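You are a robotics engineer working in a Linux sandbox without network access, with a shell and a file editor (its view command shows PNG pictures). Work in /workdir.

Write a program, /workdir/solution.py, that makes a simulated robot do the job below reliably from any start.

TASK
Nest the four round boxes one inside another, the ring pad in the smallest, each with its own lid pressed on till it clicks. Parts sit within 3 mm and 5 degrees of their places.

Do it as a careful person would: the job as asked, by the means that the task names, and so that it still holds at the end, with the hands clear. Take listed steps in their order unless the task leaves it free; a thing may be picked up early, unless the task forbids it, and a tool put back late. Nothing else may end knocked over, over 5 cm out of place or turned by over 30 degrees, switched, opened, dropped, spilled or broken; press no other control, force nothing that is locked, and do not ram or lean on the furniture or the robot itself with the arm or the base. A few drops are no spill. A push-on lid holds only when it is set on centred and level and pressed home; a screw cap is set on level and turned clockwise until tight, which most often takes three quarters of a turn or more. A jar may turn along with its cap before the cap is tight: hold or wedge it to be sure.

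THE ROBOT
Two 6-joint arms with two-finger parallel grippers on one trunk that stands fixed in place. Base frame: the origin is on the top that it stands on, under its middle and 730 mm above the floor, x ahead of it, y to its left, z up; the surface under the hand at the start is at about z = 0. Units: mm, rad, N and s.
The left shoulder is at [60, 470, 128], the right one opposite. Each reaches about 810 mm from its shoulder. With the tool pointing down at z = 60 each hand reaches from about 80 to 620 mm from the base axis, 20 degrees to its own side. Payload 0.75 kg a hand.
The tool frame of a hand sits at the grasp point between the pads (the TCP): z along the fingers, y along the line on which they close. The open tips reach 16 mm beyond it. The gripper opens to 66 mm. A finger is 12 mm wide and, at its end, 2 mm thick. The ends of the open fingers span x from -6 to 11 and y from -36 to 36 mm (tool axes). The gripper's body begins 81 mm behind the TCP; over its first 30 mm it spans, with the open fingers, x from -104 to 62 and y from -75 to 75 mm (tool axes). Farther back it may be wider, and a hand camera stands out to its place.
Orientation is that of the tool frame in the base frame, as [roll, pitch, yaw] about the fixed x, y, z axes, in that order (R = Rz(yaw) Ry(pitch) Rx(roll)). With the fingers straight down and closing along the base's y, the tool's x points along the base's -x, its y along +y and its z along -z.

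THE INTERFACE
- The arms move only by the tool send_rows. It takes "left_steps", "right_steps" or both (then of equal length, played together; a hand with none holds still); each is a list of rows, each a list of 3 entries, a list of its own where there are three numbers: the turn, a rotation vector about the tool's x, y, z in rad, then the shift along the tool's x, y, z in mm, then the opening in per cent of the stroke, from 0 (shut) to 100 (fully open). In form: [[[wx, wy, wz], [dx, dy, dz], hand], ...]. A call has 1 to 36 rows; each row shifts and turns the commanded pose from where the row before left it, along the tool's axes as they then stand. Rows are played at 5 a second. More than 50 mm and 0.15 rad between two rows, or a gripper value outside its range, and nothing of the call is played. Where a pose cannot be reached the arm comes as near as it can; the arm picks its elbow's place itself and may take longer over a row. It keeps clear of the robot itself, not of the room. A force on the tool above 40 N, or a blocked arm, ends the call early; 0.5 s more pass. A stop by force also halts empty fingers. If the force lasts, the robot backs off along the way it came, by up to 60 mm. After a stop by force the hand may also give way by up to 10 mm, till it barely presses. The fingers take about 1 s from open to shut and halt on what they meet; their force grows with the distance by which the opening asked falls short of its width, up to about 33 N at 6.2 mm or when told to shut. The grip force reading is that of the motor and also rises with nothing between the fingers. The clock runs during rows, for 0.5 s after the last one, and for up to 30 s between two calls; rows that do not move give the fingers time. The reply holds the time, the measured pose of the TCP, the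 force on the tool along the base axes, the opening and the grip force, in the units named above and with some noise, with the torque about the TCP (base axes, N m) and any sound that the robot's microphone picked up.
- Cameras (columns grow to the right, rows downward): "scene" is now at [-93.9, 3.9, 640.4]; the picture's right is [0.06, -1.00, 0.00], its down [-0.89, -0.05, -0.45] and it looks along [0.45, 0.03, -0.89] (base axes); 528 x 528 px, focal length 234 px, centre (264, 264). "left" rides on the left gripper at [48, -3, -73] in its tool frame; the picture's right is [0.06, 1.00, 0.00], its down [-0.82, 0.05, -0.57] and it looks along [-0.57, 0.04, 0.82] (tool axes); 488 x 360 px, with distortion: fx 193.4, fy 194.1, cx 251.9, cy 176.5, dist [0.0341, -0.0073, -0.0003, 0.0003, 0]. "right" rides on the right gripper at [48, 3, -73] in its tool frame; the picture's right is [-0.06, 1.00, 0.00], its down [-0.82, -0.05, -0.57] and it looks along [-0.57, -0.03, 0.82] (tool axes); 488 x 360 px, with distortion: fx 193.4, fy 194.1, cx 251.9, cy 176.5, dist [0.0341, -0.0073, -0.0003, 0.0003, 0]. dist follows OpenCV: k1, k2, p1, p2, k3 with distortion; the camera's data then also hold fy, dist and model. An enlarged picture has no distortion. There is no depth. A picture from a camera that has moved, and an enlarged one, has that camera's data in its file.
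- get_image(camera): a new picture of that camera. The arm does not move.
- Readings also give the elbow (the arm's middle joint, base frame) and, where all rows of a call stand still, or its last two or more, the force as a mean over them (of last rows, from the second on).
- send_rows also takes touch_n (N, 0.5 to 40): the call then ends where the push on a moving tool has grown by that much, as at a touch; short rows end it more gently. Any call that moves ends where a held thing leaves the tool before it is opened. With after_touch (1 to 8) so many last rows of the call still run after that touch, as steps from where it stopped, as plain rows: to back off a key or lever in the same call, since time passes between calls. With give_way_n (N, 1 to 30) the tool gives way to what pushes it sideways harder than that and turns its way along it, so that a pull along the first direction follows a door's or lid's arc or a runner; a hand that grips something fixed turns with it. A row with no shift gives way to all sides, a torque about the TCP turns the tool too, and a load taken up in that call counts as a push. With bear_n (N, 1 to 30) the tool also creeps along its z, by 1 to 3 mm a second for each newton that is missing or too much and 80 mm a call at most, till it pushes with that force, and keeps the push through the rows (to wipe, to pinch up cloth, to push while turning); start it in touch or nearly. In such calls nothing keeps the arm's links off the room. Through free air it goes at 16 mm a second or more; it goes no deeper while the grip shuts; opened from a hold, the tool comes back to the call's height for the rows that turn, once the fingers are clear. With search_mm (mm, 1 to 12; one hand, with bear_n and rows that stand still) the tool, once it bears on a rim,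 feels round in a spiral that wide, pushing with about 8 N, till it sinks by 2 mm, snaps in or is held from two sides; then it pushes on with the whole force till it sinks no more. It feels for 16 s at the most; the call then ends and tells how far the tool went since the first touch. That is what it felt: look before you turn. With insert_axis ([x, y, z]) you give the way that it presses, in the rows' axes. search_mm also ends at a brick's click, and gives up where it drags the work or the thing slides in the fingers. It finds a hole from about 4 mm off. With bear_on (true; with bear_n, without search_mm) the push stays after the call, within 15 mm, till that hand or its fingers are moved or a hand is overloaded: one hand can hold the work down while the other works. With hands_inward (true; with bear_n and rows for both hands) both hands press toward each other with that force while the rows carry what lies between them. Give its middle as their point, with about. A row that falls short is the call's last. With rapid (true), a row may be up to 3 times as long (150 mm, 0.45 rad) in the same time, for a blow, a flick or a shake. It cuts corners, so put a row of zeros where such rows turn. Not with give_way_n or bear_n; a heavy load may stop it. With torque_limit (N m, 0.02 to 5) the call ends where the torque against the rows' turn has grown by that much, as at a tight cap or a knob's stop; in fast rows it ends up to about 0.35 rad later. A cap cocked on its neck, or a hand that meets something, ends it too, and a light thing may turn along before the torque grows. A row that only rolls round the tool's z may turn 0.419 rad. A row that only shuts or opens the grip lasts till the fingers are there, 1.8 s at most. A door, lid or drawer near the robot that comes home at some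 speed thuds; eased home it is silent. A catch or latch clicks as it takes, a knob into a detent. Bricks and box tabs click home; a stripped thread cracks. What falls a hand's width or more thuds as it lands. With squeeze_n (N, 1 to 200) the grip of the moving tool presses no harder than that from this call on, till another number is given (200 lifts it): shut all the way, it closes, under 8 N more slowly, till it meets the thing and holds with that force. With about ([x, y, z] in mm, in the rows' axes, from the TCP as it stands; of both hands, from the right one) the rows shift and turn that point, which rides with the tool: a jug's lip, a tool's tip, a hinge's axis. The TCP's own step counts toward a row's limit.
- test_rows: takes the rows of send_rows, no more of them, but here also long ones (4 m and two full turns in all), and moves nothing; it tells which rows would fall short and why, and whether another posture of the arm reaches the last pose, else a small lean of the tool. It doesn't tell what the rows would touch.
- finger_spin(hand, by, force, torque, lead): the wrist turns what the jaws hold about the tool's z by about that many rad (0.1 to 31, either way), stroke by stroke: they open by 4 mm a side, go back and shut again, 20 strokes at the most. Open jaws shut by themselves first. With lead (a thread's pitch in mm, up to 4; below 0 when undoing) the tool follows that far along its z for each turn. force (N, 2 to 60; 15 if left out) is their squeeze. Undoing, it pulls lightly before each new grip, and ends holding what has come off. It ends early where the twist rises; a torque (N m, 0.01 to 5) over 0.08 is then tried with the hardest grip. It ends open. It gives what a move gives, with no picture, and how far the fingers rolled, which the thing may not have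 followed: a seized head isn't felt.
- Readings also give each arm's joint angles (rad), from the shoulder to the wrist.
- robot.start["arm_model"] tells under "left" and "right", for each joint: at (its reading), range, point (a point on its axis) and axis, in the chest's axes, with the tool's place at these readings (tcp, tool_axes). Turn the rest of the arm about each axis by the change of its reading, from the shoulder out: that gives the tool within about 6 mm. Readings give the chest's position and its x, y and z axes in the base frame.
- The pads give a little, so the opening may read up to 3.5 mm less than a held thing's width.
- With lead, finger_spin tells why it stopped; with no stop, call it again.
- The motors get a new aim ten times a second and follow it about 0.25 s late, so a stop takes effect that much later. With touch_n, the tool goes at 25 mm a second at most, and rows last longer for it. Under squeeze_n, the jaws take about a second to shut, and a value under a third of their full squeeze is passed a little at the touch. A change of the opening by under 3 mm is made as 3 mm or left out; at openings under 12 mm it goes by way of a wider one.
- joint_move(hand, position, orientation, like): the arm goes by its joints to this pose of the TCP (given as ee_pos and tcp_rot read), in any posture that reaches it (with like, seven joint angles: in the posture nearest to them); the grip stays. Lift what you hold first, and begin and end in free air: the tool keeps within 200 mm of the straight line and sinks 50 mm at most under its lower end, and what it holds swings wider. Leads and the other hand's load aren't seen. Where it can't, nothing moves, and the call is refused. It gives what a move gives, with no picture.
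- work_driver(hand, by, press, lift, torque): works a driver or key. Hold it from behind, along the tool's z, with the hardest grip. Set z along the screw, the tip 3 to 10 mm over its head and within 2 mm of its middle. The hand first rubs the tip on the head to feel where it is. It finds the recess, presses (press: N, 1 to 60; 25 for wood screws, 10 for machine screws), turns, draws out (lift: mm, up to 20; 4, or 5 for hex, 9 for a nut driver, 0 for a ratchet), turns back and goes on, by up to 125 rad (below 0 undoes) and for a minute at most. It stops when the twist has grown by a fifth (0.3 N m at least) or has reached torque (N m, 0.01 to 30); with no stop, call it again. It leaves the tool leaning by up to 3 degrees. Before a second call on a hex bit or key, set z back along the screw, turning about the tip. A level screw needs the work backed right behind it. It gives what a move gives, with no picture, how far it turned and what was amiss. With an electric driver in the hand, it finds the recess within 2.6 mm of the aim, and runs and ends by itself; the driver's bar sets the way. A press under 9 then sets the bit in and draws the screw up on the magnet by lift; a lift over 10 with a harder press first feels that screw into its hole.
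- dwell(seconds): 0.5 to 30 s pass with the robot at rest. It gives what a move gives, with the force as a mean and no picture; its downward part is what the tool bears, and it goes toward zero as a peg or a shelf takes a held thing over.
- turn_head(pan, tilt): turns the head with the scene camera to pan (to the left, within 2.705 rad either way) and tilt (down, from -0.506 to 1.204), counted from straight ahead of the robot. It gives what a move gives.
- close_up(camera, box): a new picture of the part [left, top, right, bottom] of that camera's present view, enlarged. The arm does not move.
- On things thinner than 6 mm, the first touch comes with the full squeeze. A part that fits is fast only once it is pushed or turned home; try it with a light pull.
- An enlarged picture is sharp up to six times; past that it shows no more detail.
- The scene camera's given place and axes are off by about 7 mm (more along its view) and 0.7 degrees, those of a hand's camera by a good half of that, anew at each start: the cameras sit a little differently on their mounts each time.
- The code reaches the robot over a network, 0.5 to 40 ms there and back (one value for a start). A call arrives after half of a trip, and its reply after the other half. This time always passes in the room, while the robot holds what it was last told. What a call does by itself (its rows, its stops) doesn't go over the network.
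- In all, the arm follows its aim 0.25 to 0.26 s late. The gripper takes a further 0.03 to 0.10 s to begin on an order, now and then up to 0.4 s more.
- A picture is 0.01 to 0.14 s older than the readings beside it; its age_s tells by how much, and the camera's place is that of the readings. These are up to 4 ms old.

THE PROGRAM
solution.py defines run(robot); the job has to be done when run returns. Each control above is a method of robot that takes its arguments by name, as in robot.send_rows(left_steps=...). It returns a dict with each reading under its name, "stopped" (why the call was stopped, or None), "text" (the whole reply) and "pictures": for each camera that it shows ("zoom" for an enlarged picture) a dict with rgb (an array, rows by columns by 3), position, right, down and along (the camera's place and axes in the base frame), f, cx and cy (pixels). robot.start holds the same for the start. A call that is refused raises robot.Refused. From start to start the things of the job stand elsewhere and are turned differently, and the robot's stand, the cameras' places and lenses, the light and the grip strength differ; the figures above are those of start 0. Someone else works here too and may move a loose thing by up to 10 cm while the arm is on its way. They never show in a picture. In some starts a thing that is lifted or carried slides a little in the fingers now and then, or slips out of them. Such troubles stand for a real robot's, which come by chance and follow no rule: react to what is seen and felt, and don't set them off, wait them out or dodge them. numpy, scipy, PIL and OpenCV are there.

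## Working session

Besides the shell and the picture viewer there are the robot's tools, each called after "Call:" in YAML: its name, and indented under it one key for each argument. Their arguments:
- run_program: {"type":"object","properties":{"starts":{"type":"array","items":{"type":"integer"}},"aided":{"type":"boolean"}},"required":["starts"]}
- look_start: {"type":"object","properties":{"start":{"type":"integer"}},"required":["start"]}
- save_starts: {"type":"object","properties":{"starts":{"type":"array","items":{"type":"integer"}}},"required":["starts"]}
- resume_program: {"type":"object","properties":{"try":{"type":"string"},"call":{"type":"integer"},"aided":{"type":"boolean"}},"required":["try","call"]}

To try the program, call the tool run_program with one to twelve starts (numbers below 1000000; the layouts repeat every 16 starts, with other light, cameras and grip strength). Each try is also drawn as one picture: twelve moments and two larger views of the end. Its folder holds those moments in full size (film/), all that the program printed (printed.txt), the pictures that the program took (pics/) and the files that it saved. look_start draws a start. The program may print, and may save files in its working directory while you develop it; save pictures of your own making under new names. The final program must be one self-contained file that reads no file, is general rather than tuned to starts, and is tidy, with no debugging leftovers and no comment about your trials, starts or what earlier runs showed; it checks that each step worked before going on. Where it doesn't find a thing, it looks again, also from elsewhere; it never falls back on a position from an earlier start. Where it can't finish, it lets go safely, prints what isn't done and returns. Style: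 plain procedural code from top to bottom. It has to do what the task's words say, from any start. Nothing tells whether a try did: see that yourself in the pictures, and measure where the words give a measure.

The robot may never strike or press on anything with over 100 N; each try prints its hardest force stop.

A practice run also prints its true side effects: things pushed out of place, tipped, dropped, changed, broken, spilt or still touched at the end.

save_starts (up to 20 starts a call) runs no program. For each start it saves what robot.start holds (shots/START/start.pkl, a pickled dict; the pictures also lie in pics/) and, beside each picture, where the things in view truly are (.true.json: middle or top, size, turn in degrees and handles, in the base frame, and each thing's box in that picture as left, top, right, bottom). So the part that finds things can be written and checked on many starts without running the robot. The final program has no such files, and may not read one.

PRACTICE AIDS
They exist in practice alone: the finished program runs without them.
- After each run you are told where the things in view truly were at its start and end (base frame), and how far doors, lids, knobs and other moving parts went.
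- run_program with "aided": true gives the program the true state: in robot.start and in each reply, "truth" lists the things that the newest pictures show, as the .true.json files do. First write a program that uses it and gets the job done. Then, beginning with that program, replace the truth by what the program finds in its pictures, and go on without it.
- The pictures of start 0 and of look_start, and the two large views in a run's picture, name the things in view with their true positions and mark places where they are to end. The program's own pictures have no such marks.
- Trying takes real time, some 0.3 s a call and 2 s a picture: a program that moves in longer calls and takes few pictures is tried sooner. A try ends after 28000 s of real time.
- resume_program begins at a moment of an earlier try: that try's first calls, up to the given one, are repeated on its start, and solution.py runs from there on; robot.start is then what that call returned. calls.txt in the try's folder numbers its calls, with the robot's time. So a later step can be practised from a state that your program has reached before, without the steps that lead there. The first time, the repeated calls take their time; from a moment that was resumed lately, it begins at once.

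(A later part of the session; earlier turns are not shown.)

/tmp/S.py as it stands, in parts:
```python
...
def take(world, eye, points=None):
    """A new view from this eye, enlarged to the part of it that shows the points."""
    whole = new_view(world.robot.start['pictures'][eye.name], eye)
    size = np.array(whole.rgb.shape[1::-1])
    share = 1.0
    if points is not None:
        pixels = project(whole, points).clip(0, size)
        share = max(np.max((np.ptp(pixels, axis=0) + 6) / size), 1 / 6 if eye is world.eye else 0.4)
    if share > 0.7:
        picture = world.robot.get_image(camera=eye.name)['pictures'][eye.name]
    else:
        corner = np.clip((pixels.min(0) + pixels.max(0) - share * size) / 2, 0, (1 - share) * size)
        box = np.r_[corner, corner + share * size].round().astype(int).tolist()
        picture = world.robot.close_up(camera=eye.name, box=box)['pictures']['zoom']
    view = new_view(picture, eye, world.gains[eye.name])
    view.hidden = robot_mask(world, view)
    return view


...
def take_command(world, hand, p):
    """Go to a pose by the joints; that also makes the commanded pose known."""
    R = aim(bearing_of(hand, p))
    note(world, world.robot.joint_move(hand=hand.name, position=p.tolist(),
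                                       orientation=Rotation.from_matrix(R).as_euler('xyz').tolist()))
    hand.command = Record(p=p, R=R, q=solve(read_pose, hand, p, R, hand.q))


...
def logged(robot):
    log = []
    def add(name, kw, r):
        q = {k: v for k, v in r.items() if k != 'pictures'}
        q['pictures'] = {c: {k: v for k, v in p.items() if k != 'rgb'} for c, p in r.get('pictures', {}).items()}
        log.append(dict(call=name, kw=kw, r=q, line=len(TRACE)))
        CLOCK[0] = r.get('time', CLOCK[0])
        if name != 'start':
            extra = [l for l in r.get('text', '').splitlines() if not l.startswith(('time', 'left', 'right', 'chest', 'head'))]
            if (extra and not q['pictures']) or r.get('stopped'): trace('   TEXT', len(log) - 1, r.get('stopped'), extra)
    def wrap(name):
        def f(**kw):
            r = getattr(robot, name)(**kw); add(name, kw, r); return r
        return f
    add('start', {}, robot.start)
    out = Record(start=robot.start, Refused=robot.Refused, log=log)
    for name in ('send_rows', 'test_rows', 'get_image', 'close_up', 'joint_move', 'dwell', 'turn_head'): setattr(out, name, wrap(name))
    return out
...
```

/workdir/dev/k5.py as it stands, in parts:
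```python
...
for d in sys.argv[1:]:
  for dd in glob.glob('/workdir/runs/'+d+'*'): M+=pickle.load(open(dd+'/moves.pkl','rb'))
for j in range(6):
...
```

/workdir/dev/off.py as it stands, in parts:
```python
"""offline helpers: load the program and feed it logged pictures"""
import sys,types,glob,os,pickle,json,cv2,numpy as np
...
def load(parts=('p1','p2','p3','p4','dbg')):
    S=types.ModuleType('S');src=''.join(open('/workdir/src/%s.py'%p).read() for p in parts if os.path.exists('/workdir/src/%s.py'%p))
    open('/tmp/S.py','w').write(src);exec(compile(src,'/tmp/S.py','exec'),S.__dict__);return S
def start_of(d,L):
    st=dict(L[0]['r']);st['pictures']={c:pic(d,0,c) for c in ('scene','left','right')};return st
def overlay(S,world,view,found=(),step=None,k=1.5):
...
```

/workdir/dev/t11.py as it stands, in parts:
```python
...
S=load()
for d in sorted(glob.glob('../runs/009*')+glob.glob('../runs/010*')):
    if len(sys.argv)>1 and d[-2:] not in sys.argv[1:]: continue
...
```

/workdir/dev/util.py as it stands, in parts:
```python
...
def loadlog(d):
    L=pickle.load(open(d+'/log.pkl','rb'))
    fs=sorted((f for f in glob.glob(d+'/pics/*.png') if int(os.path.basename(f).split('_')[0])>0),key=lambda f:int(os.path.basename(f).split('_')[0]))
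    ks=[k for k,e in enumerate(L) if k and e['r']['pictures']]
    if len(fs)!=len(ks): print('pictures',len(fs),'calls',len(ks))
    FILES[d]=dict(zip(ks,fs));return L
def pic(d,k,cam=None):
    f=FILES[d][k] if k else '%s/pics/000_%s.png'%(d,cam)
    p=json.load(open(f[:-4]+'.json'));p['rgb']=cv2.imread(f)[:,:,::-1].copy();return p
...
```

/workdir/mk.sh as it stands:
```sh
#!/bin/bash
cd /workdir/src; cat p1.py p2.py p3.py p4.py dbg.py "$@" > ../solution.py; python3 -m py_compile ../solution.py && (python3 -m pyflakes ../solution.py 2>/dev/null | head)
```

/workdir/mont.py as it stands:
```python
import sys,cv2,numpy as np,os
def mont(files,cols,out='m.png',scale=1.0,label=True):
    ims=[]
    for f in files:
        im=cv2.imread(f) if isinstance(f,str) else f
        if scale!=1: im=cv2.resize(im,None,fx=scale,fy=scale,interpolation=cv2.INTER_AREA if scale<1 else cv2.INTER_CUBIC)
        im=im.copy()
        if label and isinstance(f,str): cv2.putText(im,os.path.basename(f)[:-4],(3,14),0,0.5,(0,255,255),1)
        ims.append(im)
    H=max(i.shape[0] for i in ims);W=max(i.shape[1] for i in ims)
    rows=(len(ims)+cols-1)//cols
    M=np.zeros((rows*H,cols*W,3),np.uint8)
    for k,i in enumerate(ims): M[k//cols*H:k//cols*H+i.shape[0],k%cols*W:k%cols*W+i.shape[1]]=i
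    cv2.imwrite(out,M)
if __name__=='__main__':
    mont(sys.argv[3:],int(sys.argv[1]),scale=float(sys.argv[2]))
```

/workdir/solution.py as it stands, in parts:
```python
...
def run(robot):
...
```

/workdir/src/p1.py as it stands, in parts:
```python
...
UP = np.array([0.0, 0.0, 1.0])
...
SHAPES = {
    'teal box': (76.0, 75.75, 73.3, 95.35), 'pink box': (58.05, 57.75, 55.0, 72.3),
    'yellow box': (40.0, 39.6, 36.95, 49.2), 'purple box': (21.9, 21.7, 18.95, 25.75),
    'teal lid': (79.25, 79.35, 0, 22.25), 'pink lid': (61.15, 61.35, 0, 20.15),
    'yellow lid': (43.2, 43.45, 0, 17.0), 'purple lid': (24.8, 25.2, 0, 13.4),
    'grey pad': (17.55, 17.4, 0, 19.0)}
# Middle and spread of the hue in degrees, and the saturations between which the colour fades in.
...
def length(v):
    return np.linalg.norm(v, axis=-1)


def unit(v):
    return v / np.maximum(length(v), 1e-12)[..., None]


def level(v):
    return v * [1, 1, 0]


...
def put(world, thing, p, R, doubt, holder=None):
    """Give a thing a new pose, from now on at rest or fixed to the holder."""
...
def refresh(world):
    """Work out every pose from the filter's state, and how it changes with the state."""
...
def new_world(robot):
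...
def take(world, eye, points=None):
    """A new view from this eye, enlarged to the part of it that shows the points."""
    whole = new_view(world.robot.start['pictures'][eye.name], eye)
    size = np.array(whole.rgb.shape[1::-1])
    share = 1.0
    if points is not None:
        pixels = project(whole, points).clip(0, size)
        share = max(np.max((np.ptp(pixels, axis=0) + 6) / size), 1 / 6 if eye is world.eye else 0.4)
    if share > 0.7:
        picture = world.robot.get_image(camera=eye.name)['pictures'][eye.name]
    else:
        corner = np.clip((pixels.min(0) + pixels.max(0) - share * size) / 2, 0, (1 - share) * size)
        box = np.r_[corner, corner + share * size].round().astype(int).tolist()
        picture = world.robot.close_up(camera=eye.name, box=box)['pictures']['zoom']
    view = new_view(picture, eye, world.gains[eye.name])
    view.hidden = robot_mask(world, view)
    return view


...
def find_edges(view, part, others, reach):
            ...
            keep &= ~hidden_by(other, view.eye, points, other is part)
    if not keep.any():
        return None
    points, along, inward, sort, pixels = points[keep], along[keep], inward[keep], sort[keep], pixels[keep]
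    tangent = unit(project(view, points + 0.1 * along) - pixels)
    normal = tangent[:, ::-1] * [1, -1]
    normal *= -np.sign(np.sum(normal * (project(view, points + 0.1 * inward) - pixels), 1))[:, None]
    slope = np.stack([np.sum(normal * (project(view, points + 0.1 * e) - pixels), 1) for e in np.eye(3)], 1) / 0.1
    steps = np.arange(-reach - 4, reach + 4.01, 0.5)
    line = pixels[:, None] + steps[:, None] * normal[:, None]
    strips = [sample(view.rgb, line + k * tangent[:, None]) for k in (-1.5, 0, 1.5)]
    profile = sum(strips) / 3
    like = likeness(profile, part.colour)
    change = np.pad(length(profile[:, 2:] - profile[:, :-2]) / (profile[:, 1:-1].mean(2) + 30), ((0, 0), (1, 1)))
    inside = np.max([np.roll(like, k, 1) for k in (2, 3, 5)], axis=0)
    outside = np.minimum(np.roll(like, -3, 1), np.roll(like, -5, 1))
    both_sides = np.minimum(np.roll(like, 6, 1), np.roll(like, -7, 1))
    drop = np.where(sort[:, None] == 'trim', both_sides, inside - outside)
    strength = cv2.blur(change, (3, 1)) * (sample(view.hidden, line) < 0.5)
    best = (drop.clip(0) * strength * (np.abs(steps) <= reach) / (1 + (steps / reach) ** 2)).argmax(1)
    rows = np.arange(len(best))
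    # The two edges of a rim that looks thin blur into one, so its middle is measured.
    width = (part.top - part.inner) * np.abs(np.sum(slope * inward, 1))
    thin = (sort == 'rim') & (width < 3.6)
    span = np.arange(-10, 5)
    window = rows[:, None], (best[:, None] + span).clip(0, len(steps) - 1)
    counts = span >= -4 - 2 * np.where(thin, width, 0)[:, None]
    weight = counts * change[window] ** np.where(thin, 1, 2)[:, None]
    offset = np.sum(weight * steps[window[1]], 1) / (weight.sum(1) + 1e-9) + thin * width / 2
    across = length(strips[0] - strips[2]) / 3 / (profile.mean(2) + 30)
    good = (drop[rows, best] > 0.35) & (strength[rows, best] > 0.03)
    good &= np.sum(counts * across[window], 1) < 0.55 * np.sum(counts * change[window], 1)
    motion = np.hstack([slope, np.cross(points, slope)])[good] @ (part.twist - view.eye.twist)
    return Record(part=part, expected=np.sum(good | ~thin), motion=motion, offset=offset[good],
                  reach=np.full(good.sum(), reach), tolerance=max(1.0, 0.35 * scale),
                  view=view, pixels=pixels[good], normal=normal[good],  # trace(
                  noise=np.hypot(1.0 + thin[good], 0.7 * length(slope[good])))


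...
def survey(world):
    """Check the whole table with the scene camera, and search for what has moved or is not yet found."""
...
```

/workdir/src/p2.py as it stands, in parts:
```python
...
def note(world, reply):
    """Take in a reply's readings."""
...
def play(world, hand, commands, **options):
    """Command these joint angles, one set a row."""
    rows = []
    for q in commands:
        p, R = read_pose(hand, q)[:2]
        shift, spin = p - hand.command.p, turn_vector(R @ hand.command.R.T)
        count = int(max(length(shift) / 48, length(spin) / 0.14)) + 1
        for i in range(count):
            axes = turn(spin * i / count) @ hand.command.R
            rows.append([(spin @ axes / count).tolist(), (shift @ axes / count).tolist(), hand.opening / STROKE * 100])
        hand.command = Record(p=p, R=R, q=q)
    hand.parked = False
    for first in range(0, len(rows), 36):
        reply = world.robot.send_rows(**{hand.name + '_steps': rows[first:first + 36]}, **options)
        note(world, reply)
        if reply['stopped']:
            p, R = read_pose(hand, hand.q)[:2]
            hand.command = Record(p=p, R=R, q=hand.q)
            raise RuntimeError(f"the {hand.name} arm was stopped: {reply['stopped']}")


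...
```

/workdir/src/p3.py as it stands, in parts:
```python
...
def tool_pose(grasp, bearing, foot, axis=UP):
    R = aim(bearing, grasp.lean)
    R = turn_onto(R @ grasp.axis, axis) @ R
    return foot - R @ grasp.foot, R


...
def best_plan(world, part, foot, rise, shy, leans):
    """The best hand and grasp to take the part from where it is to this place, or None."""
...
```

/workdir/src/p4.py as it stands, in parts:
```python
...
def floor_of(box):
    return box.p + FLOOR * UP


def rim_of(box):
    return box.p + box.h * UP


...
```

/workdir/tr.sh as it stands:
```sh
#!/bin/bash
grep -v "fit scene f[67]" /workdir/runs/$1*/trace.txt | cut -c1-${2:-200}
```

```bash
cd /workdir/dev && cat > t12.py <<'E'
from off import *
import time,copy
S=load();UP=S.UP
os.makedirs('/tmp/worlds',exist_ok=True)
for d in sorted(glob.glob('../runs/009*')+glob.glob('../runs/010*')):
    if len(sys.argv)>1 and d[-2:] not in sys.argv[1:]: continue
    f='/tmp/worlds/%s.pkl'%d[-2:]
    if not os.path.exists(f):
        L=loadlog(d);st=start_of(d,L)
        it=iter([k for k,e in enumerate(L) if e['call']=='close_up' and e['kw']['camera']=='scene'])
        robot=S.Record(start=st,close_up=lambda **kw:{'pictures':{'zoom':pic(d,next(it))}})
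        w=S.new_world(robot);S.note(w,[e['r'] for e in L if e['call']=='send_rows'][-1]);S.survey(w);w.robot=None;pickle.dump(w,open(f,'wb'))
    w=pickle.load(open(f,'rb'));P=dict(w.parts);out=[];t=time.time()
    def step(name,foot,h,shy=0,final=None):
        part=P[name];pl=S.best_plan(w,part,foot,h,shy,S.LEANS)
        out.append('%s%s:'%(name[:2],name.split()[1][0])+('NONE(%d,%d)'%tuple(part.p[:2]) if pl is None else '%s%+d/%.1f'%(pl.hand.name[0],round(np.degrees(pl.grasp.lean)),pl.cost)))
        if pl and shy: foot=foot+shy*S.unit(S.level(foot-S.tool_pose(pl.grasp,pl.bearing,foot)[0]))
        S.put(w,part,foot,np.eye(3),np.ones(6))
    for a,b in (('pink','teal'),('yellow','pink')): step(a+' box',S.floor_of(P[b+' box']),P[b+' box'].h,9)
    step('grey pad',S.rim_of(P['purple box'])-8*UP,40);del w.parts['grey pad']
    def close(c):
        lid,box=P[c+' lid'],P[c+' box'];step(c+' lid',S.rim_of(box)-(lid.h-3)*UP,40);lid.under=box.h-lid.h+3;del w.parts[c+' box']
    close('purple');step('purple lid',S.floor_of(P['yellow box'])+P['purple lid'].under*UP,90);del w.parts['purple lid']
    close('yellow');del w.parts['yellow lid'];close('pink');del w.parts['pink lid'];close('teal')
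    print(d[-2:],P['teal box'].p[:2].round(),'%.0fs'%(time.time()-t),*out)
E
python3 t12.py
```

```text
16 [246.   4.] 0s pib:r+0/2.2 yeb:l+0/2.4 grp:r+0/2.4 pul:l+10/2.1 pul:r+0/0.3 yel:l+0/0.0 pil:r+0/0.0 tel:l+0/0.0
17 [292.  10.] 0s pib:r+0/2.3 yeb:l+0/2.4 grp:l+5/1.9 pul:r+20/2.7 pul:l+0/0.3 yel:l+0/0.0 pil:r+5/0.1 tel:l+0/0.1
18 [348. -39.] 0s pib:r+0/2.2 yeb:NONE(488,109) grp:r-5/2.9 pul:r+0/1.2 pul:r+0/0.3 yel:l+15/0.6 pil:r+0/0.1 tel:l+20/1.0
19 [301.   4.] 0s pib:r+0/2.3 yeb:l+0/2.8 grp:r+20/3.9 pul:l+25/3.5 pul:r+5/0.4 yel:l+0/0.1 pil:r+5/0.1 tel:l+5/0.1
20 [285.  15.] 0s pib:r+0/2.3 yeb:l+0/2.3 grp:l+5/1.9 pul:r+0/1.2 pul:l+0/0.3 yel:l+0/0.0 pil:r+5/0.1 tel:l+0/0.1
21 [289.   1.] 0s pib:r+0/2.2 yeb:l+0/2.4 grp:r+5/2.0 pul:r+5/1.5 pul:r+5/0.4 yel:l+0/0.1 pil:r+0/0.1 tel:l+0/0.1
22 [295.   9.] 0s pib:r+0/2.3 yeb:l+0/2.4 grp:r+5/2.7 pul:r+0/1.2 pul:r+5/0.4 yel:l+0/0.1 pil:r+5/0.1 tel:l+0/0.1
23 [339.  51.] 0s pib:NONE(237,-272) yeb:l+0/2.4 grp:r+10/2.3 pul:l+15/2.5 pul:l+0/0.3 yel:l+0/0.0 pil:r+20/1.0 tel:l+0/0.0
24 [343. -46.] 0s pib:r+0/2.2 yeb:NONE(457,137) grp:r+5/2.7 pul:r+0/1.2 pul:r+0/0.2 yel:l+15/0.6 pil:r+0/0.0 tel:l+20/1.0
25 [343.  12.] 0s pib:r+5/2.7 yeb:l+0/2.5 grp:r+5/2.2 pul:NONE(492,3) pul:l+5/0.5 yel:l+5/0.1 pil:r+10/0.3 tel:l+5/0.1
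26 [288.  -3.] 0s pib:r+0/2.2 yeb:l+0/2.4 grp:l+0/1.8 pul:r-10/1.9 pul:r+0/0.3 yel:l+0/0.0 pil:r+0/0.1 tel:l+5/0.1
27 [338. -43.] 0s pib:r+0/2.2 yeb:NONE(465,155) grp:l+5/1.9 pul:r+5/1.7 pul:r+0/0.2 yel:l+15/0.6 pil:r+0/0.0 tel:l+20/1.0
28 [292.  12.] 0s pib:r+0/2.3 yeb:l+0/2.4 grp:l+5/1.9 pul:l+20/2.2 pul:l+0/0.4 yel:l+0/0.0 pil:r+5/0.1 tel:l+0/0.1
29 [354. -45.] 0s pib:r+0/2.2 yeb:NONE(392,110) grp:l+0/1.9 pul:r+15/2.5 pul:r+0/0.3 yel:l+20/1.0 pil:r+0/0.1 tel:l+20/1.0
30 [289.   6.] 0s pib:r+0/2.3 yeb:l+0/2.4 grp:r+5/2.0 pul:r+0/1.2 pul:r+0/0.3 yel:l+0/0.0 pil:r+5/0.1 tel:l+0/0.1
31 [345. -39.] 0s pib:r+0/2.2 yeb:NONE(504,122) grp:r+10/3.9 pul:r+0/1.4 pul:r+0/0.3 yel:l+10/0.3 pil:r+0/0.1 tel:l+20/1.0
```

```bash
cd /workdir && ./mk.sh x2.py; cd dev; python3 - <<'E'
from off import *
S=load();w=pickle.load(open('/tmp/worlds/16.pkl','rb'));h=w.hands[0];S.refresh(w)
J=h.joints;print(S.length(J[2]-J[1]),S.length(J[4]-J[2]))
for n in range(16,32):
    w=pickle.load(open('/tmp/worlds/%d.pkl'%n,'rb'));P=w.parts
    print(n,(P['purple box'].p-P['teal box'].p+[160,0,0])[:2].round(),(P['grey pad'].p-P['teal box'].p+[160,0,0])[:2].round(),end=' | ')
E
```

```text
305.8480832047178 300.0181327979714
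16 [  31. -101.] [ 14. -29.] | 17 [  6. -13.] [34. 72.] | 18 [ 18. -84.] [52. 90.] | 19 [  60. -164.] [49. 87.] | 20 [ 14. -43.] [14. 54.] | 21 [  55. -126.] [ 12. -29.] | 22 [  23. -163.] [40. 18.] | 23 [20. 35.] [ 45. -64.] | 24 [ 32. -52.] [45. 32.] | 25 [ 15. -99.] [27.  4.] | 26 [24. 34.] [ 37. 108.] | 27 [ 13. -15.] [20. 57.] | 28 [ 19. -68.] [ 34. 105.] | 29 [27. 29.] [ 34. 105.] | 30 [  48. -146.] [ 10. -21.] | 31 [  29. -106.] [ 64. 113.] | 
```

Call:
run_program:
  starts: [5]
  aided: true

```text
start 5: the program crashed; ended at 303 s after 199 calls; force stops 0; side effects: none; picture: runs/016_start5/film.png
truly, at the start (base frame, mm): pink round box middle [170.0, -280.0, 45.0], turned -28.0 degrees; yellow round box middle [390.0, 170.0, 34.0], turned -90.0 degrees; purple round box middle [190.0, -120.0, 22.0], turned -90.0 degrees; ring pad middle [147.0, -23.0, 20.0], turned 41.0 degrees; teal round lid middle [219.0, 325.0, 28.0], turned 31.0 degrees; pink round lid middle [392.0, -256.0, 26.0], turned -48.0 degrees; yellow round lid middle [426.0, 288.0, 25.0], turned 28.0 degrees; purple round lid middle [405.0, -105.0, 23.0], turned -90.0 degrees; teal round box middle [295.0, 5.0, 57.0], turned -90.0 degrees; round box board middle [295.0, 5.0, 5.0], turned 90.0 degrees
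truly, at the end (base frame, mm): pink round box middle [303.0, 6.0, 48.0], turned 7.0 degrees; yellow round box middle [302.0, 6.0, 40.0], turned -96.0 degrees; teal round lid middle [219.0, 325.0, 28.0], turned 31.0 degrees; pink round lid middle [376.0, -183.0, 26.0], turned -47.0 degrees; yellow round lid middle [302.0, 6.0, 66.0], turned -9.0 degrees; teal round box middle [295.0, 6.0, 57.0], turned -89.0 degrees; round box board middle [295.0, 5.0, 5.0], turned 90.0 degrees
Traceback (most recent call last):
  File "solution.py", line 1187, in run
    plan = close_box(world, P[c + ' lid'], P[c + ' box'])
  File "solution.py", line 1083, in close_box
    pick(world, lid, plan)
    ~~~~^^^^^^^^^^^^^^^^^^
  File "solution.py", line 958, in pick
    raise RuntimeError(f'the {part.name} is not where it was')
RuntimeError: the pink lid is not where it was
```

```bash
cd /workdir && ./tr.sh 016 | sed -n '/CHECKPOINT yellow call/,$p' | grep -v "   fit" | cut -c1-170 | sed 's/sd \[[^]]*\]//' | tr -s ' '
```

```text
 111 CHECKPOINT yellow call 75
 111 PICK grey pad right lean 0.000 side 0 bearings 0.855 1.215 cost 2.115
 117 move l [330.3 451.1 184.1] short [-0.5 0.3 -0.1] [ 0.8 -1. 1.3 -2.6 0.4 4.3] F [ 1.1 0.2 -2.4] st 384
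 124 move r [147.3 -21.2 77.9] short [-0.1 -0.8 -0.5] [-1. -1.1 3.6 1.8 -1. -3.7] F [-0.8 -3.8 -0.9] st 485
 124 grey pad [147.54 -22.28 10.89] axis [ -3.88 -10.19] 
 126 move r [146.9 -21.7 45.1] short [ 0.5 -0.9 -0.2] [-1.4 0.6 -0.4 -0.4 4. 1.3] F [-1.6 -3.6 -1.2] st 473
 126 grey pad [147.56 -22.25 10.64] axis [ -5.31 -12.15] 
 129 move r [147.8 -22.1 23.4] short [-0.3 -0.3 -0.8] [ 1.1 2. -0.4 -1.1 1.1 -3. ] F [-1.4 -6.5 -1.3] st 467
 131 gap 33.200 of 35.100
 134 move r [147.1 -23.5 52.1] short [0.6 1. 1.4] [-0.2 -1. -3.6 -1.4 0.7 -1.6] F [ 1.1 3.2 -2. ] st 474
 134 grey pad [146.78 -23.69 39.12] axis [ -2.61 -13.22] held [ 0.35 -0.16 12.88] [ 2.2 -0.03 -1000. ]
 140 move r [ 191. -118. 85.6] short [-0.9 -0.6 -1.5] [ 2. 1.1 3.9 -0.5 -2.4 -0.1] F [0.8 0.6 0.7] st 413
 140 grey pad [ 190.91 -118.08 72.55] axis [0.16 0.39] held [ 0.48 -0.15 12.8 ] [ -1.01 0.16 -1000. ]
 140 purple box [ 190.15 -119.07 10.42] axis [1.12 0.34] 
 142 move r [ 190.8 -117.6 64.5] short [-0.6 -1.1 -0.5] [ 0.4 -1.3 3.7 0. 0.1 4.1] F [1.3 2. 0. ] st 404
 142 grey pad [ 190.74 -117.87 51.61] axis [-1.69 -3.43] held [ 0.45 -0.16 12.75] [ 0.28 0.34 -1000. ]
 142 purple box [ 190.17 -119.11 10.44] axis [1.35 0.73] 
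 144 move r [ 190.5 -118.4 53.4] short [-0.3 -0.3 -0.4] [ 1.4 -0. 1.7 -2. -0.9 7.2] F [1.4 4.4 2.2] st 400
 144 grey pad [ 190.63 -118.74 40.55] axis [ 0.75 -2.25] held [ 0.43 -0.18 12.8 ] [ 1.15 0.38 -1000. ]
 144 purple box [ 190.14 -119.12 10.46] axis [1.65 1.08] 
 148 move r [ 190.3 -118.9 37.7] short [-0.2 0.2 0. ] [ 1.3 -2.3 3.1 -1.5 -5. 5.7] F [-0.3 -1.2 -1. ] st 395
 148 pad [ 0.16 -0.31 -11.3 ] 11.300
 152 move r [ 189.4 -119.2 67.1] short [0.9 0.3 0.7] [-2.6 -1. -1.2 1. -0.6 -2.9] F [-0.7 -4.2 -5.3] st 407
 152 grey pad [ 190.15 -119.24 13.46] axis [-5.36 -8.81] 
 152 purple box [ 190.13 -119.03 10.44] axis [1.98 1.62] 
 152 RESULT grey pad [ 0.03 -0.21 0.02] 0.010
 152 CHECKPOINT pad call 99
 152 PICK purple lid right lean 0.087 side 0 bearings 1.599 1.215 cost 1.548
 157 move r [ 404.7 -102.8 82.6] short [ 0.9 -1.3 -1.6] [-2.4 1. 3.7 -1.8 -3.7 2.5] F [-7.6 -7. -2.2] st 518
 157 purple lid [ 405.77 -103.89 8.23] axis [-0.06 -4.52] 
 160 move r [ 406. -103.8 46.9] short [-0.3 -0.3 0.1] [ 0.1 -2.3 3.5 -0.2 -2.2 -0.1] F [-4. -4.8 -2.4] st 508
 160 purple lid [ 405.77 -103.89 8.34] axis [ 2.34 -11.04] 
 162 move r [ 405.8 -103. 24.1] short [-0. -1.1 1.1] [-2. -5.5 5.9 1.4 -2.4 0.2] F [6.7 7.7 1.5] st 502
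 164 gap 14.300 of 16.000
 166 move r [ 405.4 -104. 52.9] short [0.4 1. 1.3] [ 0. 0.7 -5.5 2. 2.7 1.8] F [ 1.1 2. -3.4] st 510
 166 purple lid [ 405.6 -104.97 38.09] axis [12.35 -1.6 ] held [ 2.23 -0.05 14.77] [ -90.82 -9.97 -995.82]
 173 move r [ 190.2 -117.6 87. ] short [ 0. -0.5 -0.9] [-1.1 1.1 1.7 1.3 -1. -0.6] F [2. 5.9 3.1] st 396
 173 purple lid [ 190.19 -118.14 72. ] axis [-3.05 -4.56] held [ 2.04 -0.09 14.81] [ -87.63 -9.82 -996.1 ]
 173 purple box [ 190.16 -119.05 10.44] axis [2.52 1.65] 
 175 move r [ 189.9 -119.1 66.8] short [ 0.3 0.7 -0.6] [ 0.3 3.4 -2.3 -0.6 -0.9 -2.1] F [-0.5 1.7 1.7] st 388
 175 purple lid [ 189.88 -119.74 51.64] axis [ 0.21 -1.02] held [ 2.06 -0.09 14.96] [ -87.03 -9.7 -996.16]
 175 purple box [ 190.16 -119.07 10.42] axis [2.55 1.81] 
 178 move r [ 189.9 -119.8 55.6] short [ 0.3 1.5 -0.4] [ 0.9 5.6 -6.3 -0.6 1.5 0.5] F [-2.5 -4.1 -1.3] st 384
 178 purple lid [ 189.86 -120.55 40.55] axis [-0.01 -1.28] held [ 2.06 -0.1 14.98] [ -86.71 -9.68 -996.19]
 178 purple box [ 190.15 -119.08 10.42] axis [2.56 1.83] 
 180 move r [ 190.6 -118.6 54.6] short [-0.4 0.3 -0.3] [ 1.6 1.6 -1.2 -0.6 0.8 1.2] F [-2. -6.2 -0.8] st 383
 182 move r [ 190.5 -118.3 45.8] short [-0.3 -0. 0.5] [ 2.1 -2.4 1.4 -3.1 -0.8 3.2] F [-0.6 -1.6 -1.2] st 380
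 182 lid 5 [ 0.24 -0.01 -5.52]
 184 move r [ 190.1 -117.2 40.9] short [ 0.1 -1.1 0. ] [ 1.2 -2.7 3.8 -5.5 -0.9 3.7] F [2. 4. 0.3] st 379
 184 lid 10.400 [ -0.18 1.1 -10.42]
 185 press 3.000 [ 190.49 -117.43 40.75] [2.4 6.2 3.3] False
 186 press 5.500 [ 190.41 -118.04 40.06] [0.3 1.7 5.3] False
 188 TEXT 123 None ['heard: snap']
 188 press 8.000 [ 190.08 -118.48 39.27] [ 3.1 8.2 12.5] True
 189 move r [ 190.3 -118.3 39.7] short [-0.2 -0.2 -0.4] [ 0.3 1.1 -0. -0. 1. 0.3] F [-2.5 -4.2 -2.8] st 378
 193 move r [ 190.5 -117.7 63.6] short [-0.1 -0.5 1.2] [-0.2 -5.8 3.5 0.2 -1.7 -2.2] F [ 0.4 1.8 -4.1] st 387
 193 purple lid [ 189.91 -118.74 24.07] axis [ 0.2 -8.11] 
 193 CHECKPOINT purple call 127
 193 PICK purple lid right lean 0.000 side 0 bearings 1.216 1.104 cost 0.305
 197 move r [ 190.5 -119.6 95.3] short [-0.6 0.3 0.1] [ 1.6 0.2 -0.8 0.3 0.9 2.6] F [ 1. 0.6 -1. ] st 415
 197 purple lid [ 190.27 -118.67 23.56] axis [ -6.43 -25.09] 
 200 move r [ 190.6 -119.4 62.5] short [-0.5 -0.3 -0.5] [ 0.6 0.2 1.7 1.1 -0.9 -0.9] F [-0.9 -1.5 1.5] st 398
 200 purple lid [ 190.21 -118.69 23.68] axis [ -5.59 -24.38] 
 202 move r [ 189.8 -120.1 39.5] short [0.3 1. 0.6] [-0.1 3.1 -7. 0.7 5.8 -1.5] F [-0.9 -1.6 0.8] st 391
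 204 gap 14.300 of 16.000
 206 move r [ 190.7 -120.2 68.2] short [-0.7 0.1 1.5] [ 3.1 -3.9 -0.2 -2.4 2.1 4.3] F [-0.4 0.1 -4.9] st 400
 206 purple lid [ 190.54 -119.64 54.22] axis [-11.41 -39.39] held [-0.12 0.26 13.87] [ 16.31 1.67 -999.87]
 212 move r [297.3 -0.9 157. ] short [-0.4 1.2 0.9] [ 2.8 2.8 -7.7 -2.3 2.7 2.1] F [ -7.4 -12.4 -8.1] st 573
 212 purple lid [297.39 -0.06 143.65] axis [ -6.11 -19.47] held [ 0.01 0.31 13.32] [ -21.26 0.86 -999.77]
 212 yellow box [297.01 1.08 15.53] axis [2.2 1.44] 
 216 move r [296.8 0.9 101.5] short [ 0.4 -0.2 0.7] [-0.7 0.7 -3.4 -0.2 3.8 -1.4] F [ 7.2 12.4 4.3] st 556
 216 purple lid [296.77 1.4 88.11] axis [-1.73 -2.96] held [ 0.09 0.32 13.35] [ -18.73 1.26 -999.82]
 216 yellow box [296.98 1.08 15.59] axis [2.47 1.27] 
 219 move r [297. 0.6 67.1] short [0.1 0.1 0.2] [ 0.3 0. -0.8 -0.9 0.2 -0.5] F [1.8 3.2 1.2] st 546
 219 purple lid [296.65 1.11 53.49] axis [ -5.65 -12.16] held [ 0.03 0.25 13.58] [ -4.62 1.5 -999.99]
 219 yellow box [296.98 1.02 15.6 ] axis [3.8 1.81] 
 222 move r [296.3 0.3 52.6] short [0.9 0.5 1. ] [-1. -2.2 0.7 -0.4 -4.1 -0. ] F [ -8.8 -14.1 -6. ] st 545
 222 purple lid [296.19 0.57 39.08] axis [ 6.23 11.36] held [-0.07 0.23 13.51] [ -11.9 1.56 -999.93]
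 222 yellow box [296.95 0.98 15.6 ] axis [4.34 2.5 ] 
 224 move r [297.5 1.8 52.1] short [-0.5 -1.2 -1.6] [-0. 1.5 2.9 -0.5 1.7 0.9] F [ 5.5 10.1 1.3] st 542
 225 move r [296.4 0.2 49.8] short [0.7 0.4 0.7] [-1.1 -0.4 -1.5 0.8 -1. -0.4] F [ 6.3 11.8 2.2] st 542
 227 move r [297.7 1.8 52. ] short [-0.6 -1.2 -1.5] [ 0.3 -0.7 6.4 -0.5 -1.7 3.2] F [ 2.3 5.1 -0.2] st 542
 229 move r [298. 0.8 47.8] short [-0.9 -0.2 -1.8] [ 1.1 0.2 5.9 0.7 -5.1 3.8] F [ -7.3 -16.3 -5.7] st 541
 233 move r [297.9 0.9 74.2] short [ 0.1 -0.4 -1.3] [ 0.3 1.4 2. -2.1 -1.3 0.7] F [ 9.5 19.1 2.9] st 549
 233 purple lid [297.95 0.45 34.8 ] axis [-10.29 12.79] 
 233 yellow box [296.9 1.02 15.64] axis [5.49 2.69] 
 233 RESULT purple lid [ 1.05 -0.57 0.81] 0.016
 233 CHECKPOINT purplein call 156
 233 PICK yellow lid left lean 0.087 side 0 bearings -0.455 -1.103 cost 0.850
 239 move r [ 329.7 -449.5 183.3] short [ 0. -1.8 0.7] [-6.7 -0.7 -1.7 -0. 2.2 -7.3] F [ 0.4 0.9 -0.8] st 384
 244 move l [428.3 289.7 84.4] short [-1. 0.5 -0.1] [-1.3 -3.1 4.9 2.7 -1.7 1.3] F [ 5.3 -1.6 0.8] st 426
 244 yellow lid [427.52 290.15 8.95] axis [-3.03 -0.58] 
 246 move l [427.6 289.9 51.7] short [-0.2 0.2 -0.3] [-0.5 -0.9 2.5 0.3 -2.5 0.8] F [ 0.8 -1.3 0. ] st 414
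 246 yellow lid [427.52 290.29 8.92] axis [-1.45 -0.11] 
 248 move l [427.4 289.7 29.4] short [ 0.1 0.6 -0. ] [-1.5 -1.3 2.1 0.1 -2.3 0.5] F [-1.7 0. -1.1] st 407
 250 gap 14.000 of 16.000
 252 move l [426.1 290. 57. ] short [ 1.2 -0.4 2.4] [-1.2 -4. -2.7 1.9 -0.3 -5.5] F [ 8.1 -3.4 -1.4] st 417
 252 yellow lid [425.8 290.25 36.38] axis [ 8.75 -6.59] held [ 1.99 0.16 20.44] [ -90.54 -0.22 -995.89]
 260 move l [296.4 1.1 118.8] short [ 0.4 -0.2 1.6] [-1.1 0.8 -6.6 1.4 5.2 0.1] F [-2. 3.3 -3.1] st 547
 260 yellow lid [296.5 0.76 98.29] axis [-5.18 0.4 ] held [ 1.99 0.06 20.34] [ -87.88 -2.39 -996.13]
 260 yellow box [296.87 1.06 15.68] axis [6.48 1.71] 
 262 move l [295.9 1.2 100. ] short [ 1.1 -0.2 0.3] [-2.5 2.4 -5.2 2.2 2.6 1.2] F [-2. 4.7 -2.6] st 540
 262 yellow lid [296. 1.51 79.76] axis [-1.68 -1.44] held [ 2.04 0.11 20.16] [ -88.2 -2.14 -996.1 ]
 262 yellow box [296.86 1.06 15.69] axis [6.54 1.64] 
 264 move l [295.8 1. 88.1] short [ 1.1 -0.2 1.1] [-2. -4.2 4. 0.8 -7.1 -2.1] F [-3.8 6.5 -3.2] st 536
 264 yellow lid [295.79 1.49 67.76] axis [ 2.66 -6.37] held [ 2.03 0.12 20.22] [ -87.84 -2.15 -996.13]
 264 yellow box [296.86 1.06 15.69] axis [6.56 1.63] 
 266 move l [296.3 0.6 88.9] short [ 0.6 0.2 -0.6] [-1.5 1.6 -0.8 1. 0.2 -1.2] F [ 1.5 -2.2 -1.7] st 536
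 269 move l [296.4 0.8 80.8] short [ 0.4 -0. -0.6] [-0.2 1.2 -0.1 -1.4 -1.2 1.5] F [ 5.3 -6.2 2.7] st 534
 269 lid 5 [-0.5 0.01 -4.37]
 272 move l [297.3 -0.6 71.9] short [-0.4 1.4 -0.7] [-0.8 -4.4 9.9 0.5 -4.5 0.5] F [ 0.4 -0.5 0.1] st 531
 272 lid 14.000 [ 0.41 -1.43 -13.33]
 273 press 3.000 [297.37 -0.83 71.68] [ 1.9 -3.7 2.9] False
 274 press 5.500 [297.26 -0.65 71.51] [ 9.3 -16.1 8.3] False
 275 press 8.000 [297.25 -0.55 71.51] [ 6.9 -13.2 9.8] False
 276 press 10.500 [297.04 -0.23 71.6 ] [ 0.2 -1.5 4.9] False
 277 TEXT 183 None ['heard: snap']
 277 press 13.000 [296.92 0.06 70.41] [ 8.1 -16.6 13.1] True
 279 move l [297.5 -1.2 72.3] short [-0.5 1.3 -1.8] [-0.3 0.2 5.7 0.2 -0.8 -0.4] F [ 6.3 -11.2 2.6] st 530
 281 move l [297.4 -0.8 77.2] short [ 0. -0.4 1. ] [ 0.4 -0. -3.3 -0. 2.3 1.7] F [ 1.9 -3.6 -3.1] st 533
 281 yellow lid [297.71 -0.94 56.88] axis [-2.54 7.22] held [ 1.95 0.14 20.19] [ -88.97 -2.19 -996.03]
 281 pink box [303.31 7.52 12.51] axis [4.89 2.09] 
 283 move l [304.4 7.6 73.2] short [-1.1 -0.3 0.8] [ 2.5 -2.8 2.3 -0.9 -0.8 5.3] F [ 3.7 -4.6 -1.6] st 529
 285 move l [303.4 7.4 73.7] short [-0.1 -0.1 0.3] [-0.3 -0.4 -0.5 1.3 0.7 2.2] F [-1.5 4.6 -6.2] st 529
 287 move l [303.3 7. 70.9] short [-0. 0.3 -1.4] [-0.1 -0. 4.7 -0.6 -4.6 -2.9] F [-2.8 5.5 -0.8] st 527
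 291 move l [303.7 7.1 96.8] short [ 0.1 -0.2 -0.7] [-0.3 2.9 -2.8 0.6 1.8 -1.5] F [-2.8 2.3 -4. ] st 536
 291 yellow lid [303.23 7.21 50.58] axis [ 2.09 -0.39] 
 291 pink box [303.4 7.52 12.52] axis [5.3 1.88] 
 291 RESULT yellow lid [-0.17 -0.31 -0.14] 0.002
 291 CHECKPOINT yellowlid call 194
 291 PICK pink lid right lean 0.087 side 0 bearings 0.572 1.099 cost 0.813
 297 move l [330.2 449.2 184.2] short [-0.5 2.1 -0.2] [-6.7 1. -0.2 -0.6 3.4 -9. ] F [ 0.9 -0.6 -1.6] st 384
 301 move r [ 393.9 -254.1 87. ] short [-1.1 -1.3 0.4] [-1.4 -5.3 5.8 0.3 -0.4 -2.6] F [1. 0.6 0.5] st 416
 301 pink lid [ 392.65 -255.43 9.26] axis [-14.82 2.86] 
 303 move r [ 392.7 -255. 54.1] short [-0.8 -0.3 0.8] [ 1. -5. 4.5 -1.1 -2.1 2.8] F [-0.4 1.3 -1.7] st 400
 303 pink lid [ 392.65 -255.43 9.26] axis [-14.82 2.86] 
```

```bash
cd /workdir/dev && cat util.py | head -40; cat > replay.py <<'E'
"""replay.py RUN t0 t1 [own] : rerun a try's program on its logged replies and draw the fits between two times"""
from off import *
d=glob.glob('/workdir/runs/'+sys.argv[1]+'*')[0];t0,t1=float(sys.argv[2]),float(sys.argv[3])
src=open('/workdir/solution.py' if 'own' in sys.argv else d+'/solution.py').read()
S=types.ModuleType('S');open('/tmp/S.py','w').write(src);exec(compile(src,'/tmp/S.py','exec'),S.__dict__)
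L=loadlog(d);k=[0]
class Done(BaseException): pass
def call(name):
    def f(**kw):
        k[0]+=1
        if k[0]>=len(L) or L[k[0]]['r'].get('time',0)>t1+.5: raise Done
        e=L[k[0]];assert e['call']==name,(k[0],name,e['call'])
        r=dict(e['r']);r['pictures']={c:pic(d,k[0],c) for c in e['r']['pictures']} if name in('get_image','close_up') else {}
        return r
    return f
robot=types.SimpleNamespace(start=start_of(d,L),Refused=KeyError,**{n:call(n) for n in ('send_rows','test_rows','get_image','close_up','joint_move','dwell','turn_head')})
ims=[]
def draw(world,views,parts,found,step):
    if S.CLOCK[0]>=t0-.5:
        for v in views:
            im=overlay(S,world,v,found,step,k=1.3 if v.eye.name!='scene' else .9);cv2.putText(im,'%.0f'%S.CLOCK[0],(5,20),0,.6,(0,255,255),2)
            c=np.zeros((476,636,3),np.uint8);c[:im.shape[0],:im.shape[1]]=im[:476,:636];ims.append(c)
S.DRAW[0]=draw;S.save_logs=lambda r:None;S.checkpoint=lambda w,n:None
os.chdir('/tmp')
try: S.run(robot)
except Done: pass
print('\n'.join(l[:200] for l in S.TRACE if float(l[:5])>=t0-.5 and 'move' not in l))
ims=ims[:6]
while len(ims)%2: ims.append(ims[0]*0)
cv2.imwrite('/tmp/m.png',np.vstack([np.hstack(ims[i:i+2]) for i in range(0,len(ims),2)]))
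E
time python3 replay.py 016 173 178
```

```text
import pickle,json,glob,cv2,numpy as np,os,sys
sys.path.insert(0,'/workdir')
from mont import mont
np.set_printoptions(precision=2,suppress=True,linewidth=200)
FILES={}
def loadlog(d):
    L=pickle.load(open(d+'/log.pkl','rb'))
    fs=sorted((f for f in glob.glob(d+'/pics/*.png') if int(os.path.basename(f).split('_')[0])>0),key=lambda f:int(os.path.basename(f).split('_')[0]))
    ks=[k for k,e in enumerate(L) if k and e['r']['pictures']]
    if len(fs)!=len(ks): print('pictures',len(fs),'calls',len(ks))
    FILES[d]=dict(zip(ks,fs));return L
def pic(d,k,cam=None):
    f=FILES[d][k] if k else '%s/pics/000_%s.png'%(d,cam)
    p=json.load(open(f[:-4]+'.json'));p['rgb']=cv2.imread(f)[:,:,::-1].copy();return p
def tname(n): return 'grey pad' if 'pad' in n else n.replace(' round','')
def draw(view,found,k=2,V=None,parts=()):
    im=cv2.resize(np.clip(view.rgb,0,255).astype(np.uint8)[:,:,::-1],None,fx=k,fy=k,interpolation=cv2.INTER_CUBIC)
    for p in parts:
        for x in V.project(view,V.outline(p,view.eye)[0]):
            if abs(x).max()<3000: cv2.circle(im,tuple(np.round((x+.5)*k-.5).astype(int)),0,(255,255,255),-1)
    for e in found:
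        if e.view is view:
            for x,n,o in zip(e.pixels,e.normal,e.offset):
                cv2.circle(im,tuple(np.round((x+n*o+.5)*k-.5).astype(int)),1,(0,255,0) if abs(o)<.7 else (0,0,255),-1)
    return im
  173    fit right f433 teb:37/37 pib:12/12 yeb:26/39 pub:145/150 pul:47/115
  173    purple lid [ 190.18 -118.15   71.98] axis [-2.94 -4.41] sd [ 0.27  0.14  0.47  4.97 24.97] held [ 2.05 -0.09 14.84] [ -87.8    -9.87 -996.09]
  173    purple box [ 190.16 -119.05   10.44] axis [2.52 1.65] sd [0.84 0.85 0.35 2.78 2.97]
  175    fit right f456 teb:33/33 pib:12/12 yeb:13/26 pub:63/63 pul:48/116
  175    purple lid [ 189.88 -119.74   51.64] axis [ 0.24 -1.06] sd [ 0.26  0.14  0.46  4.96 24.73] held [ 2.06 -0.09 14.96] [ -87.     -9.75 -996.16]
  175    purple box [ 190.16 -119.07   10.42] axis [2.55 1.81] sd [0.84 0.85 0.35 2.81 3.  ]
  178    fit right f486 teb:26/26 pib:13/13 yeb:11/24 pub:22/22 pul:48/116
  178    purple lid [ 189.85 -120.55   40.55] axis [ 0.02 -1.34] sd [ 0.22  0.11  0.32  2.54 13.82] held [ 2.06 -0.1  14.98] [ -86.68   -9.72 -996.19]
  178    purple box [ 190.15 -119.08   10.42] axis [2.56 1.83] sd [0.84 0.85 0.36 2.86 3.04]
real	0m9.433s
user	0m17.119s
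sys	0m0.361s
```

View /tmp/m.png

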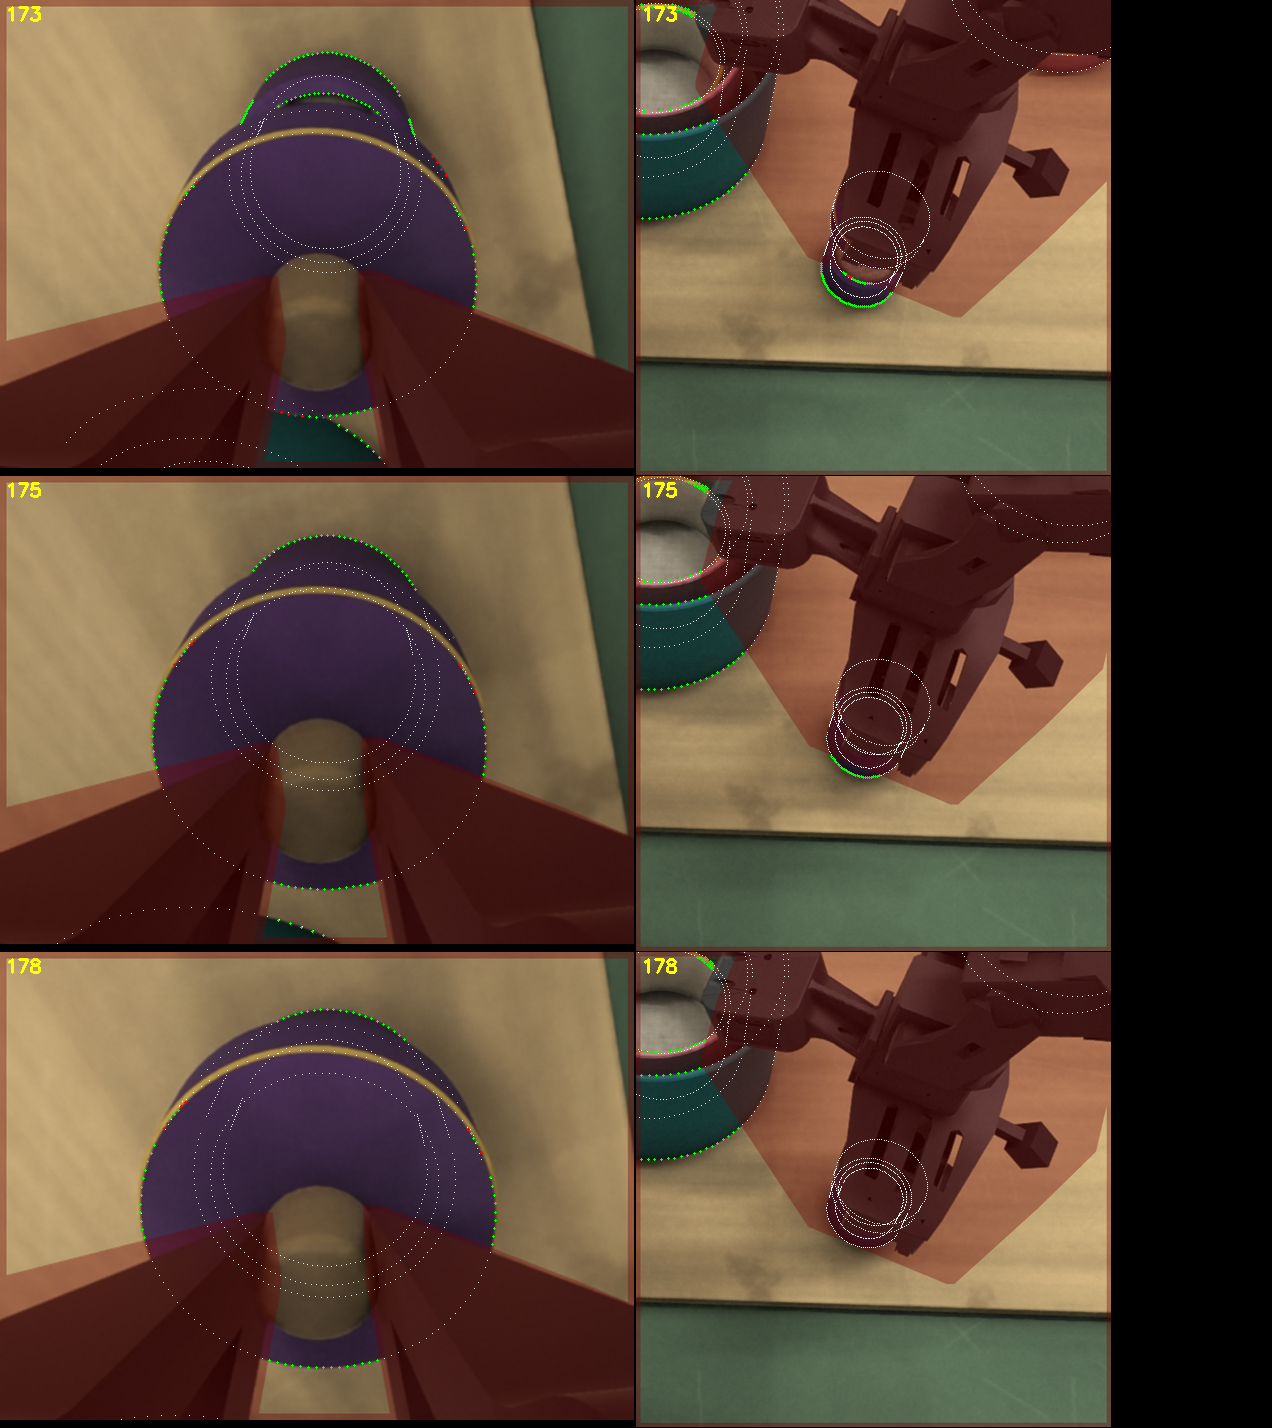

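```bash
cd /workdir && python3 - <<'E'
p='src/p1.py';s=open(p).read()
s=s.replace("    steps = np.arange(-reach - 4, reach + 4.01, 0.5)\n","    trim = round(max(3.5, 2.5 + 1.2 * scale) * 2)\n    steps = np.arange(-2 * reach - 8, 2 * reach + trim + 2) / 2\n")
s=s.replace("np.roll(like, -7, 1))","np.roll(like, -trim, 1))")
s=s.replace("""    motion = np.hstack([slope, np.cross(points, slope)])[good] @ (part.twist - view.eye.twist)
    return Record(part=part, expected=np.sum(good | ~thin),""","""    faint = thin | (like[:, np.abs(steps) <= 3].min(1) > 0.5)
    motion = np.hstack([slope, np.cross(points, slope)])[good] @ (part.twist - view.eye.twist)
    return Record(part=part, expected=np.sum(good | ~faint),""")
open(p,'w').write(s)
E
./mk.sh x2.py; cd dev; python3 replay.py 016 157 233 own | grep -E "fit right|purple lid" | sed 's/sd \[[^]]*\]//' | tr -s ' ' | cut -c1-150; python3 t11.py | cut -c1-330 | head -4
```

```text
16 2.7s 23 teb [ 1 -1 -2] 187/190 t0/0 pib [-2  0  2] 260/266 t0/0 yeb [ 1 -1 -1] 168/179 t0/0 pub [-1  0  1] 238/262 t0/0 tel [ 2  1 -2] 146/170 t0/0 pil [-1 -1  0] 159/175 t0/0 yel [ 2 -1  0] 167/180 t0/0 pul [ 0 -2 -1] 140/226 t0/0 grp [ 0  0 -1] 251/278 t0/0
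17 2.4s 19 teb [-3  5 -1] 238/239 t0/0 pib [-5  5  1] 257/265 t0/0 yeb [-3  6 -2] 189/198 t0/0 pub [-6  5  5] 509/524 t0/0 tel [-4  6 -2] 153/172 t0/0 pil [-4  5 -1] 162/177 t0/0 yel [-3  6 -2] 165/181 t0/0 pul [-4  5 -1] 134/146 t0/0 grp [-3  6 -2] 124/142 t0/0
18 2.3s 19 teb [ 3  6 -1] 193/193 t0/0 pib [3 6 2] 229/242 t8/8 yeb [ 2  8 -1] 194/199 t0/0 pub [2 6 2] 262/264 t0/0 tel [ 0  7 -1] 155/171 t0/0 pil [ 4  7 -1] 164/178 t0/0 yel [-1  7  1] 166/181 t10/11 pul [ 3  6 -2] 145/182 t0/0 grp [ 2  6 -2] 124/160 t0/0
19 2.3s 19 teb [ 6 -1 -1] 228/229 t0/0 pib [ 5 -1  1] 258/264 t0/0 yeb [ 7 -1  0] 156/173 t14/14 pub [ 5 -1  1] 252/264 t0/0 tel [ 7  0 -2] 153/170 t0/0 pil [ 5 -2 -1] 164/177 t0/0 yel [ 5 -2  3] 170/184 t8/8 pul [ 6 -1 -1] 96/98 t0/0 grp [ 7  0 -3] 138/141 t0/0Traceback (most recent call last):
  File "/workdir/dev/replay.py", line 25, in <module>
    try: S.run(robot)
         ~~~~~^^^^^^^
  File "/tmp/S.py", line 1187, in run
    set_closed_box(world, plan, outer); checkpoint(world, 'purplein')
    ~~~~~~~~~~~~~~^^^^^^^^^^^^^^^^^^^^
  File "/tmp/S.py", line 1115, in set_closed_box
    look(world, hand, [lid, outer], 4, True)
    ~~~~^^^^^^^^^^^^^^^^^^^^^^^^^^^^^^^^^^^^
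  File "/tmp/S.py", line 818, in look
    views = [take(world, eye, points) for eye in [hand.eye] + [world.eye] * scene]
             ~~~~^^^^^^^^^^^^^^^^^^^^
  File "/tmp/S.py", line 349, in take
    picture = world.robot.close_up(camera=eye.name, box=box)['pictures']['zoom']
              ~~~~~~~~~~~~~~~~~~~~^^^^^^^^^^^^^^^^^^^^^^^^^^
  File "/tmp/S.py", line 1157, in f
    r = getattr(robot, name)(**kw); add(name, kw, r); return r
  File "/workdir/dev/replay.py", line 12, in f
    e=L[k[0]];assert e['call']==name,(k[0],name,e['call'])
                     ^^^^^^^^^^^^^^^
AssertionError: (154, 'close_up', 'send_rows')
```

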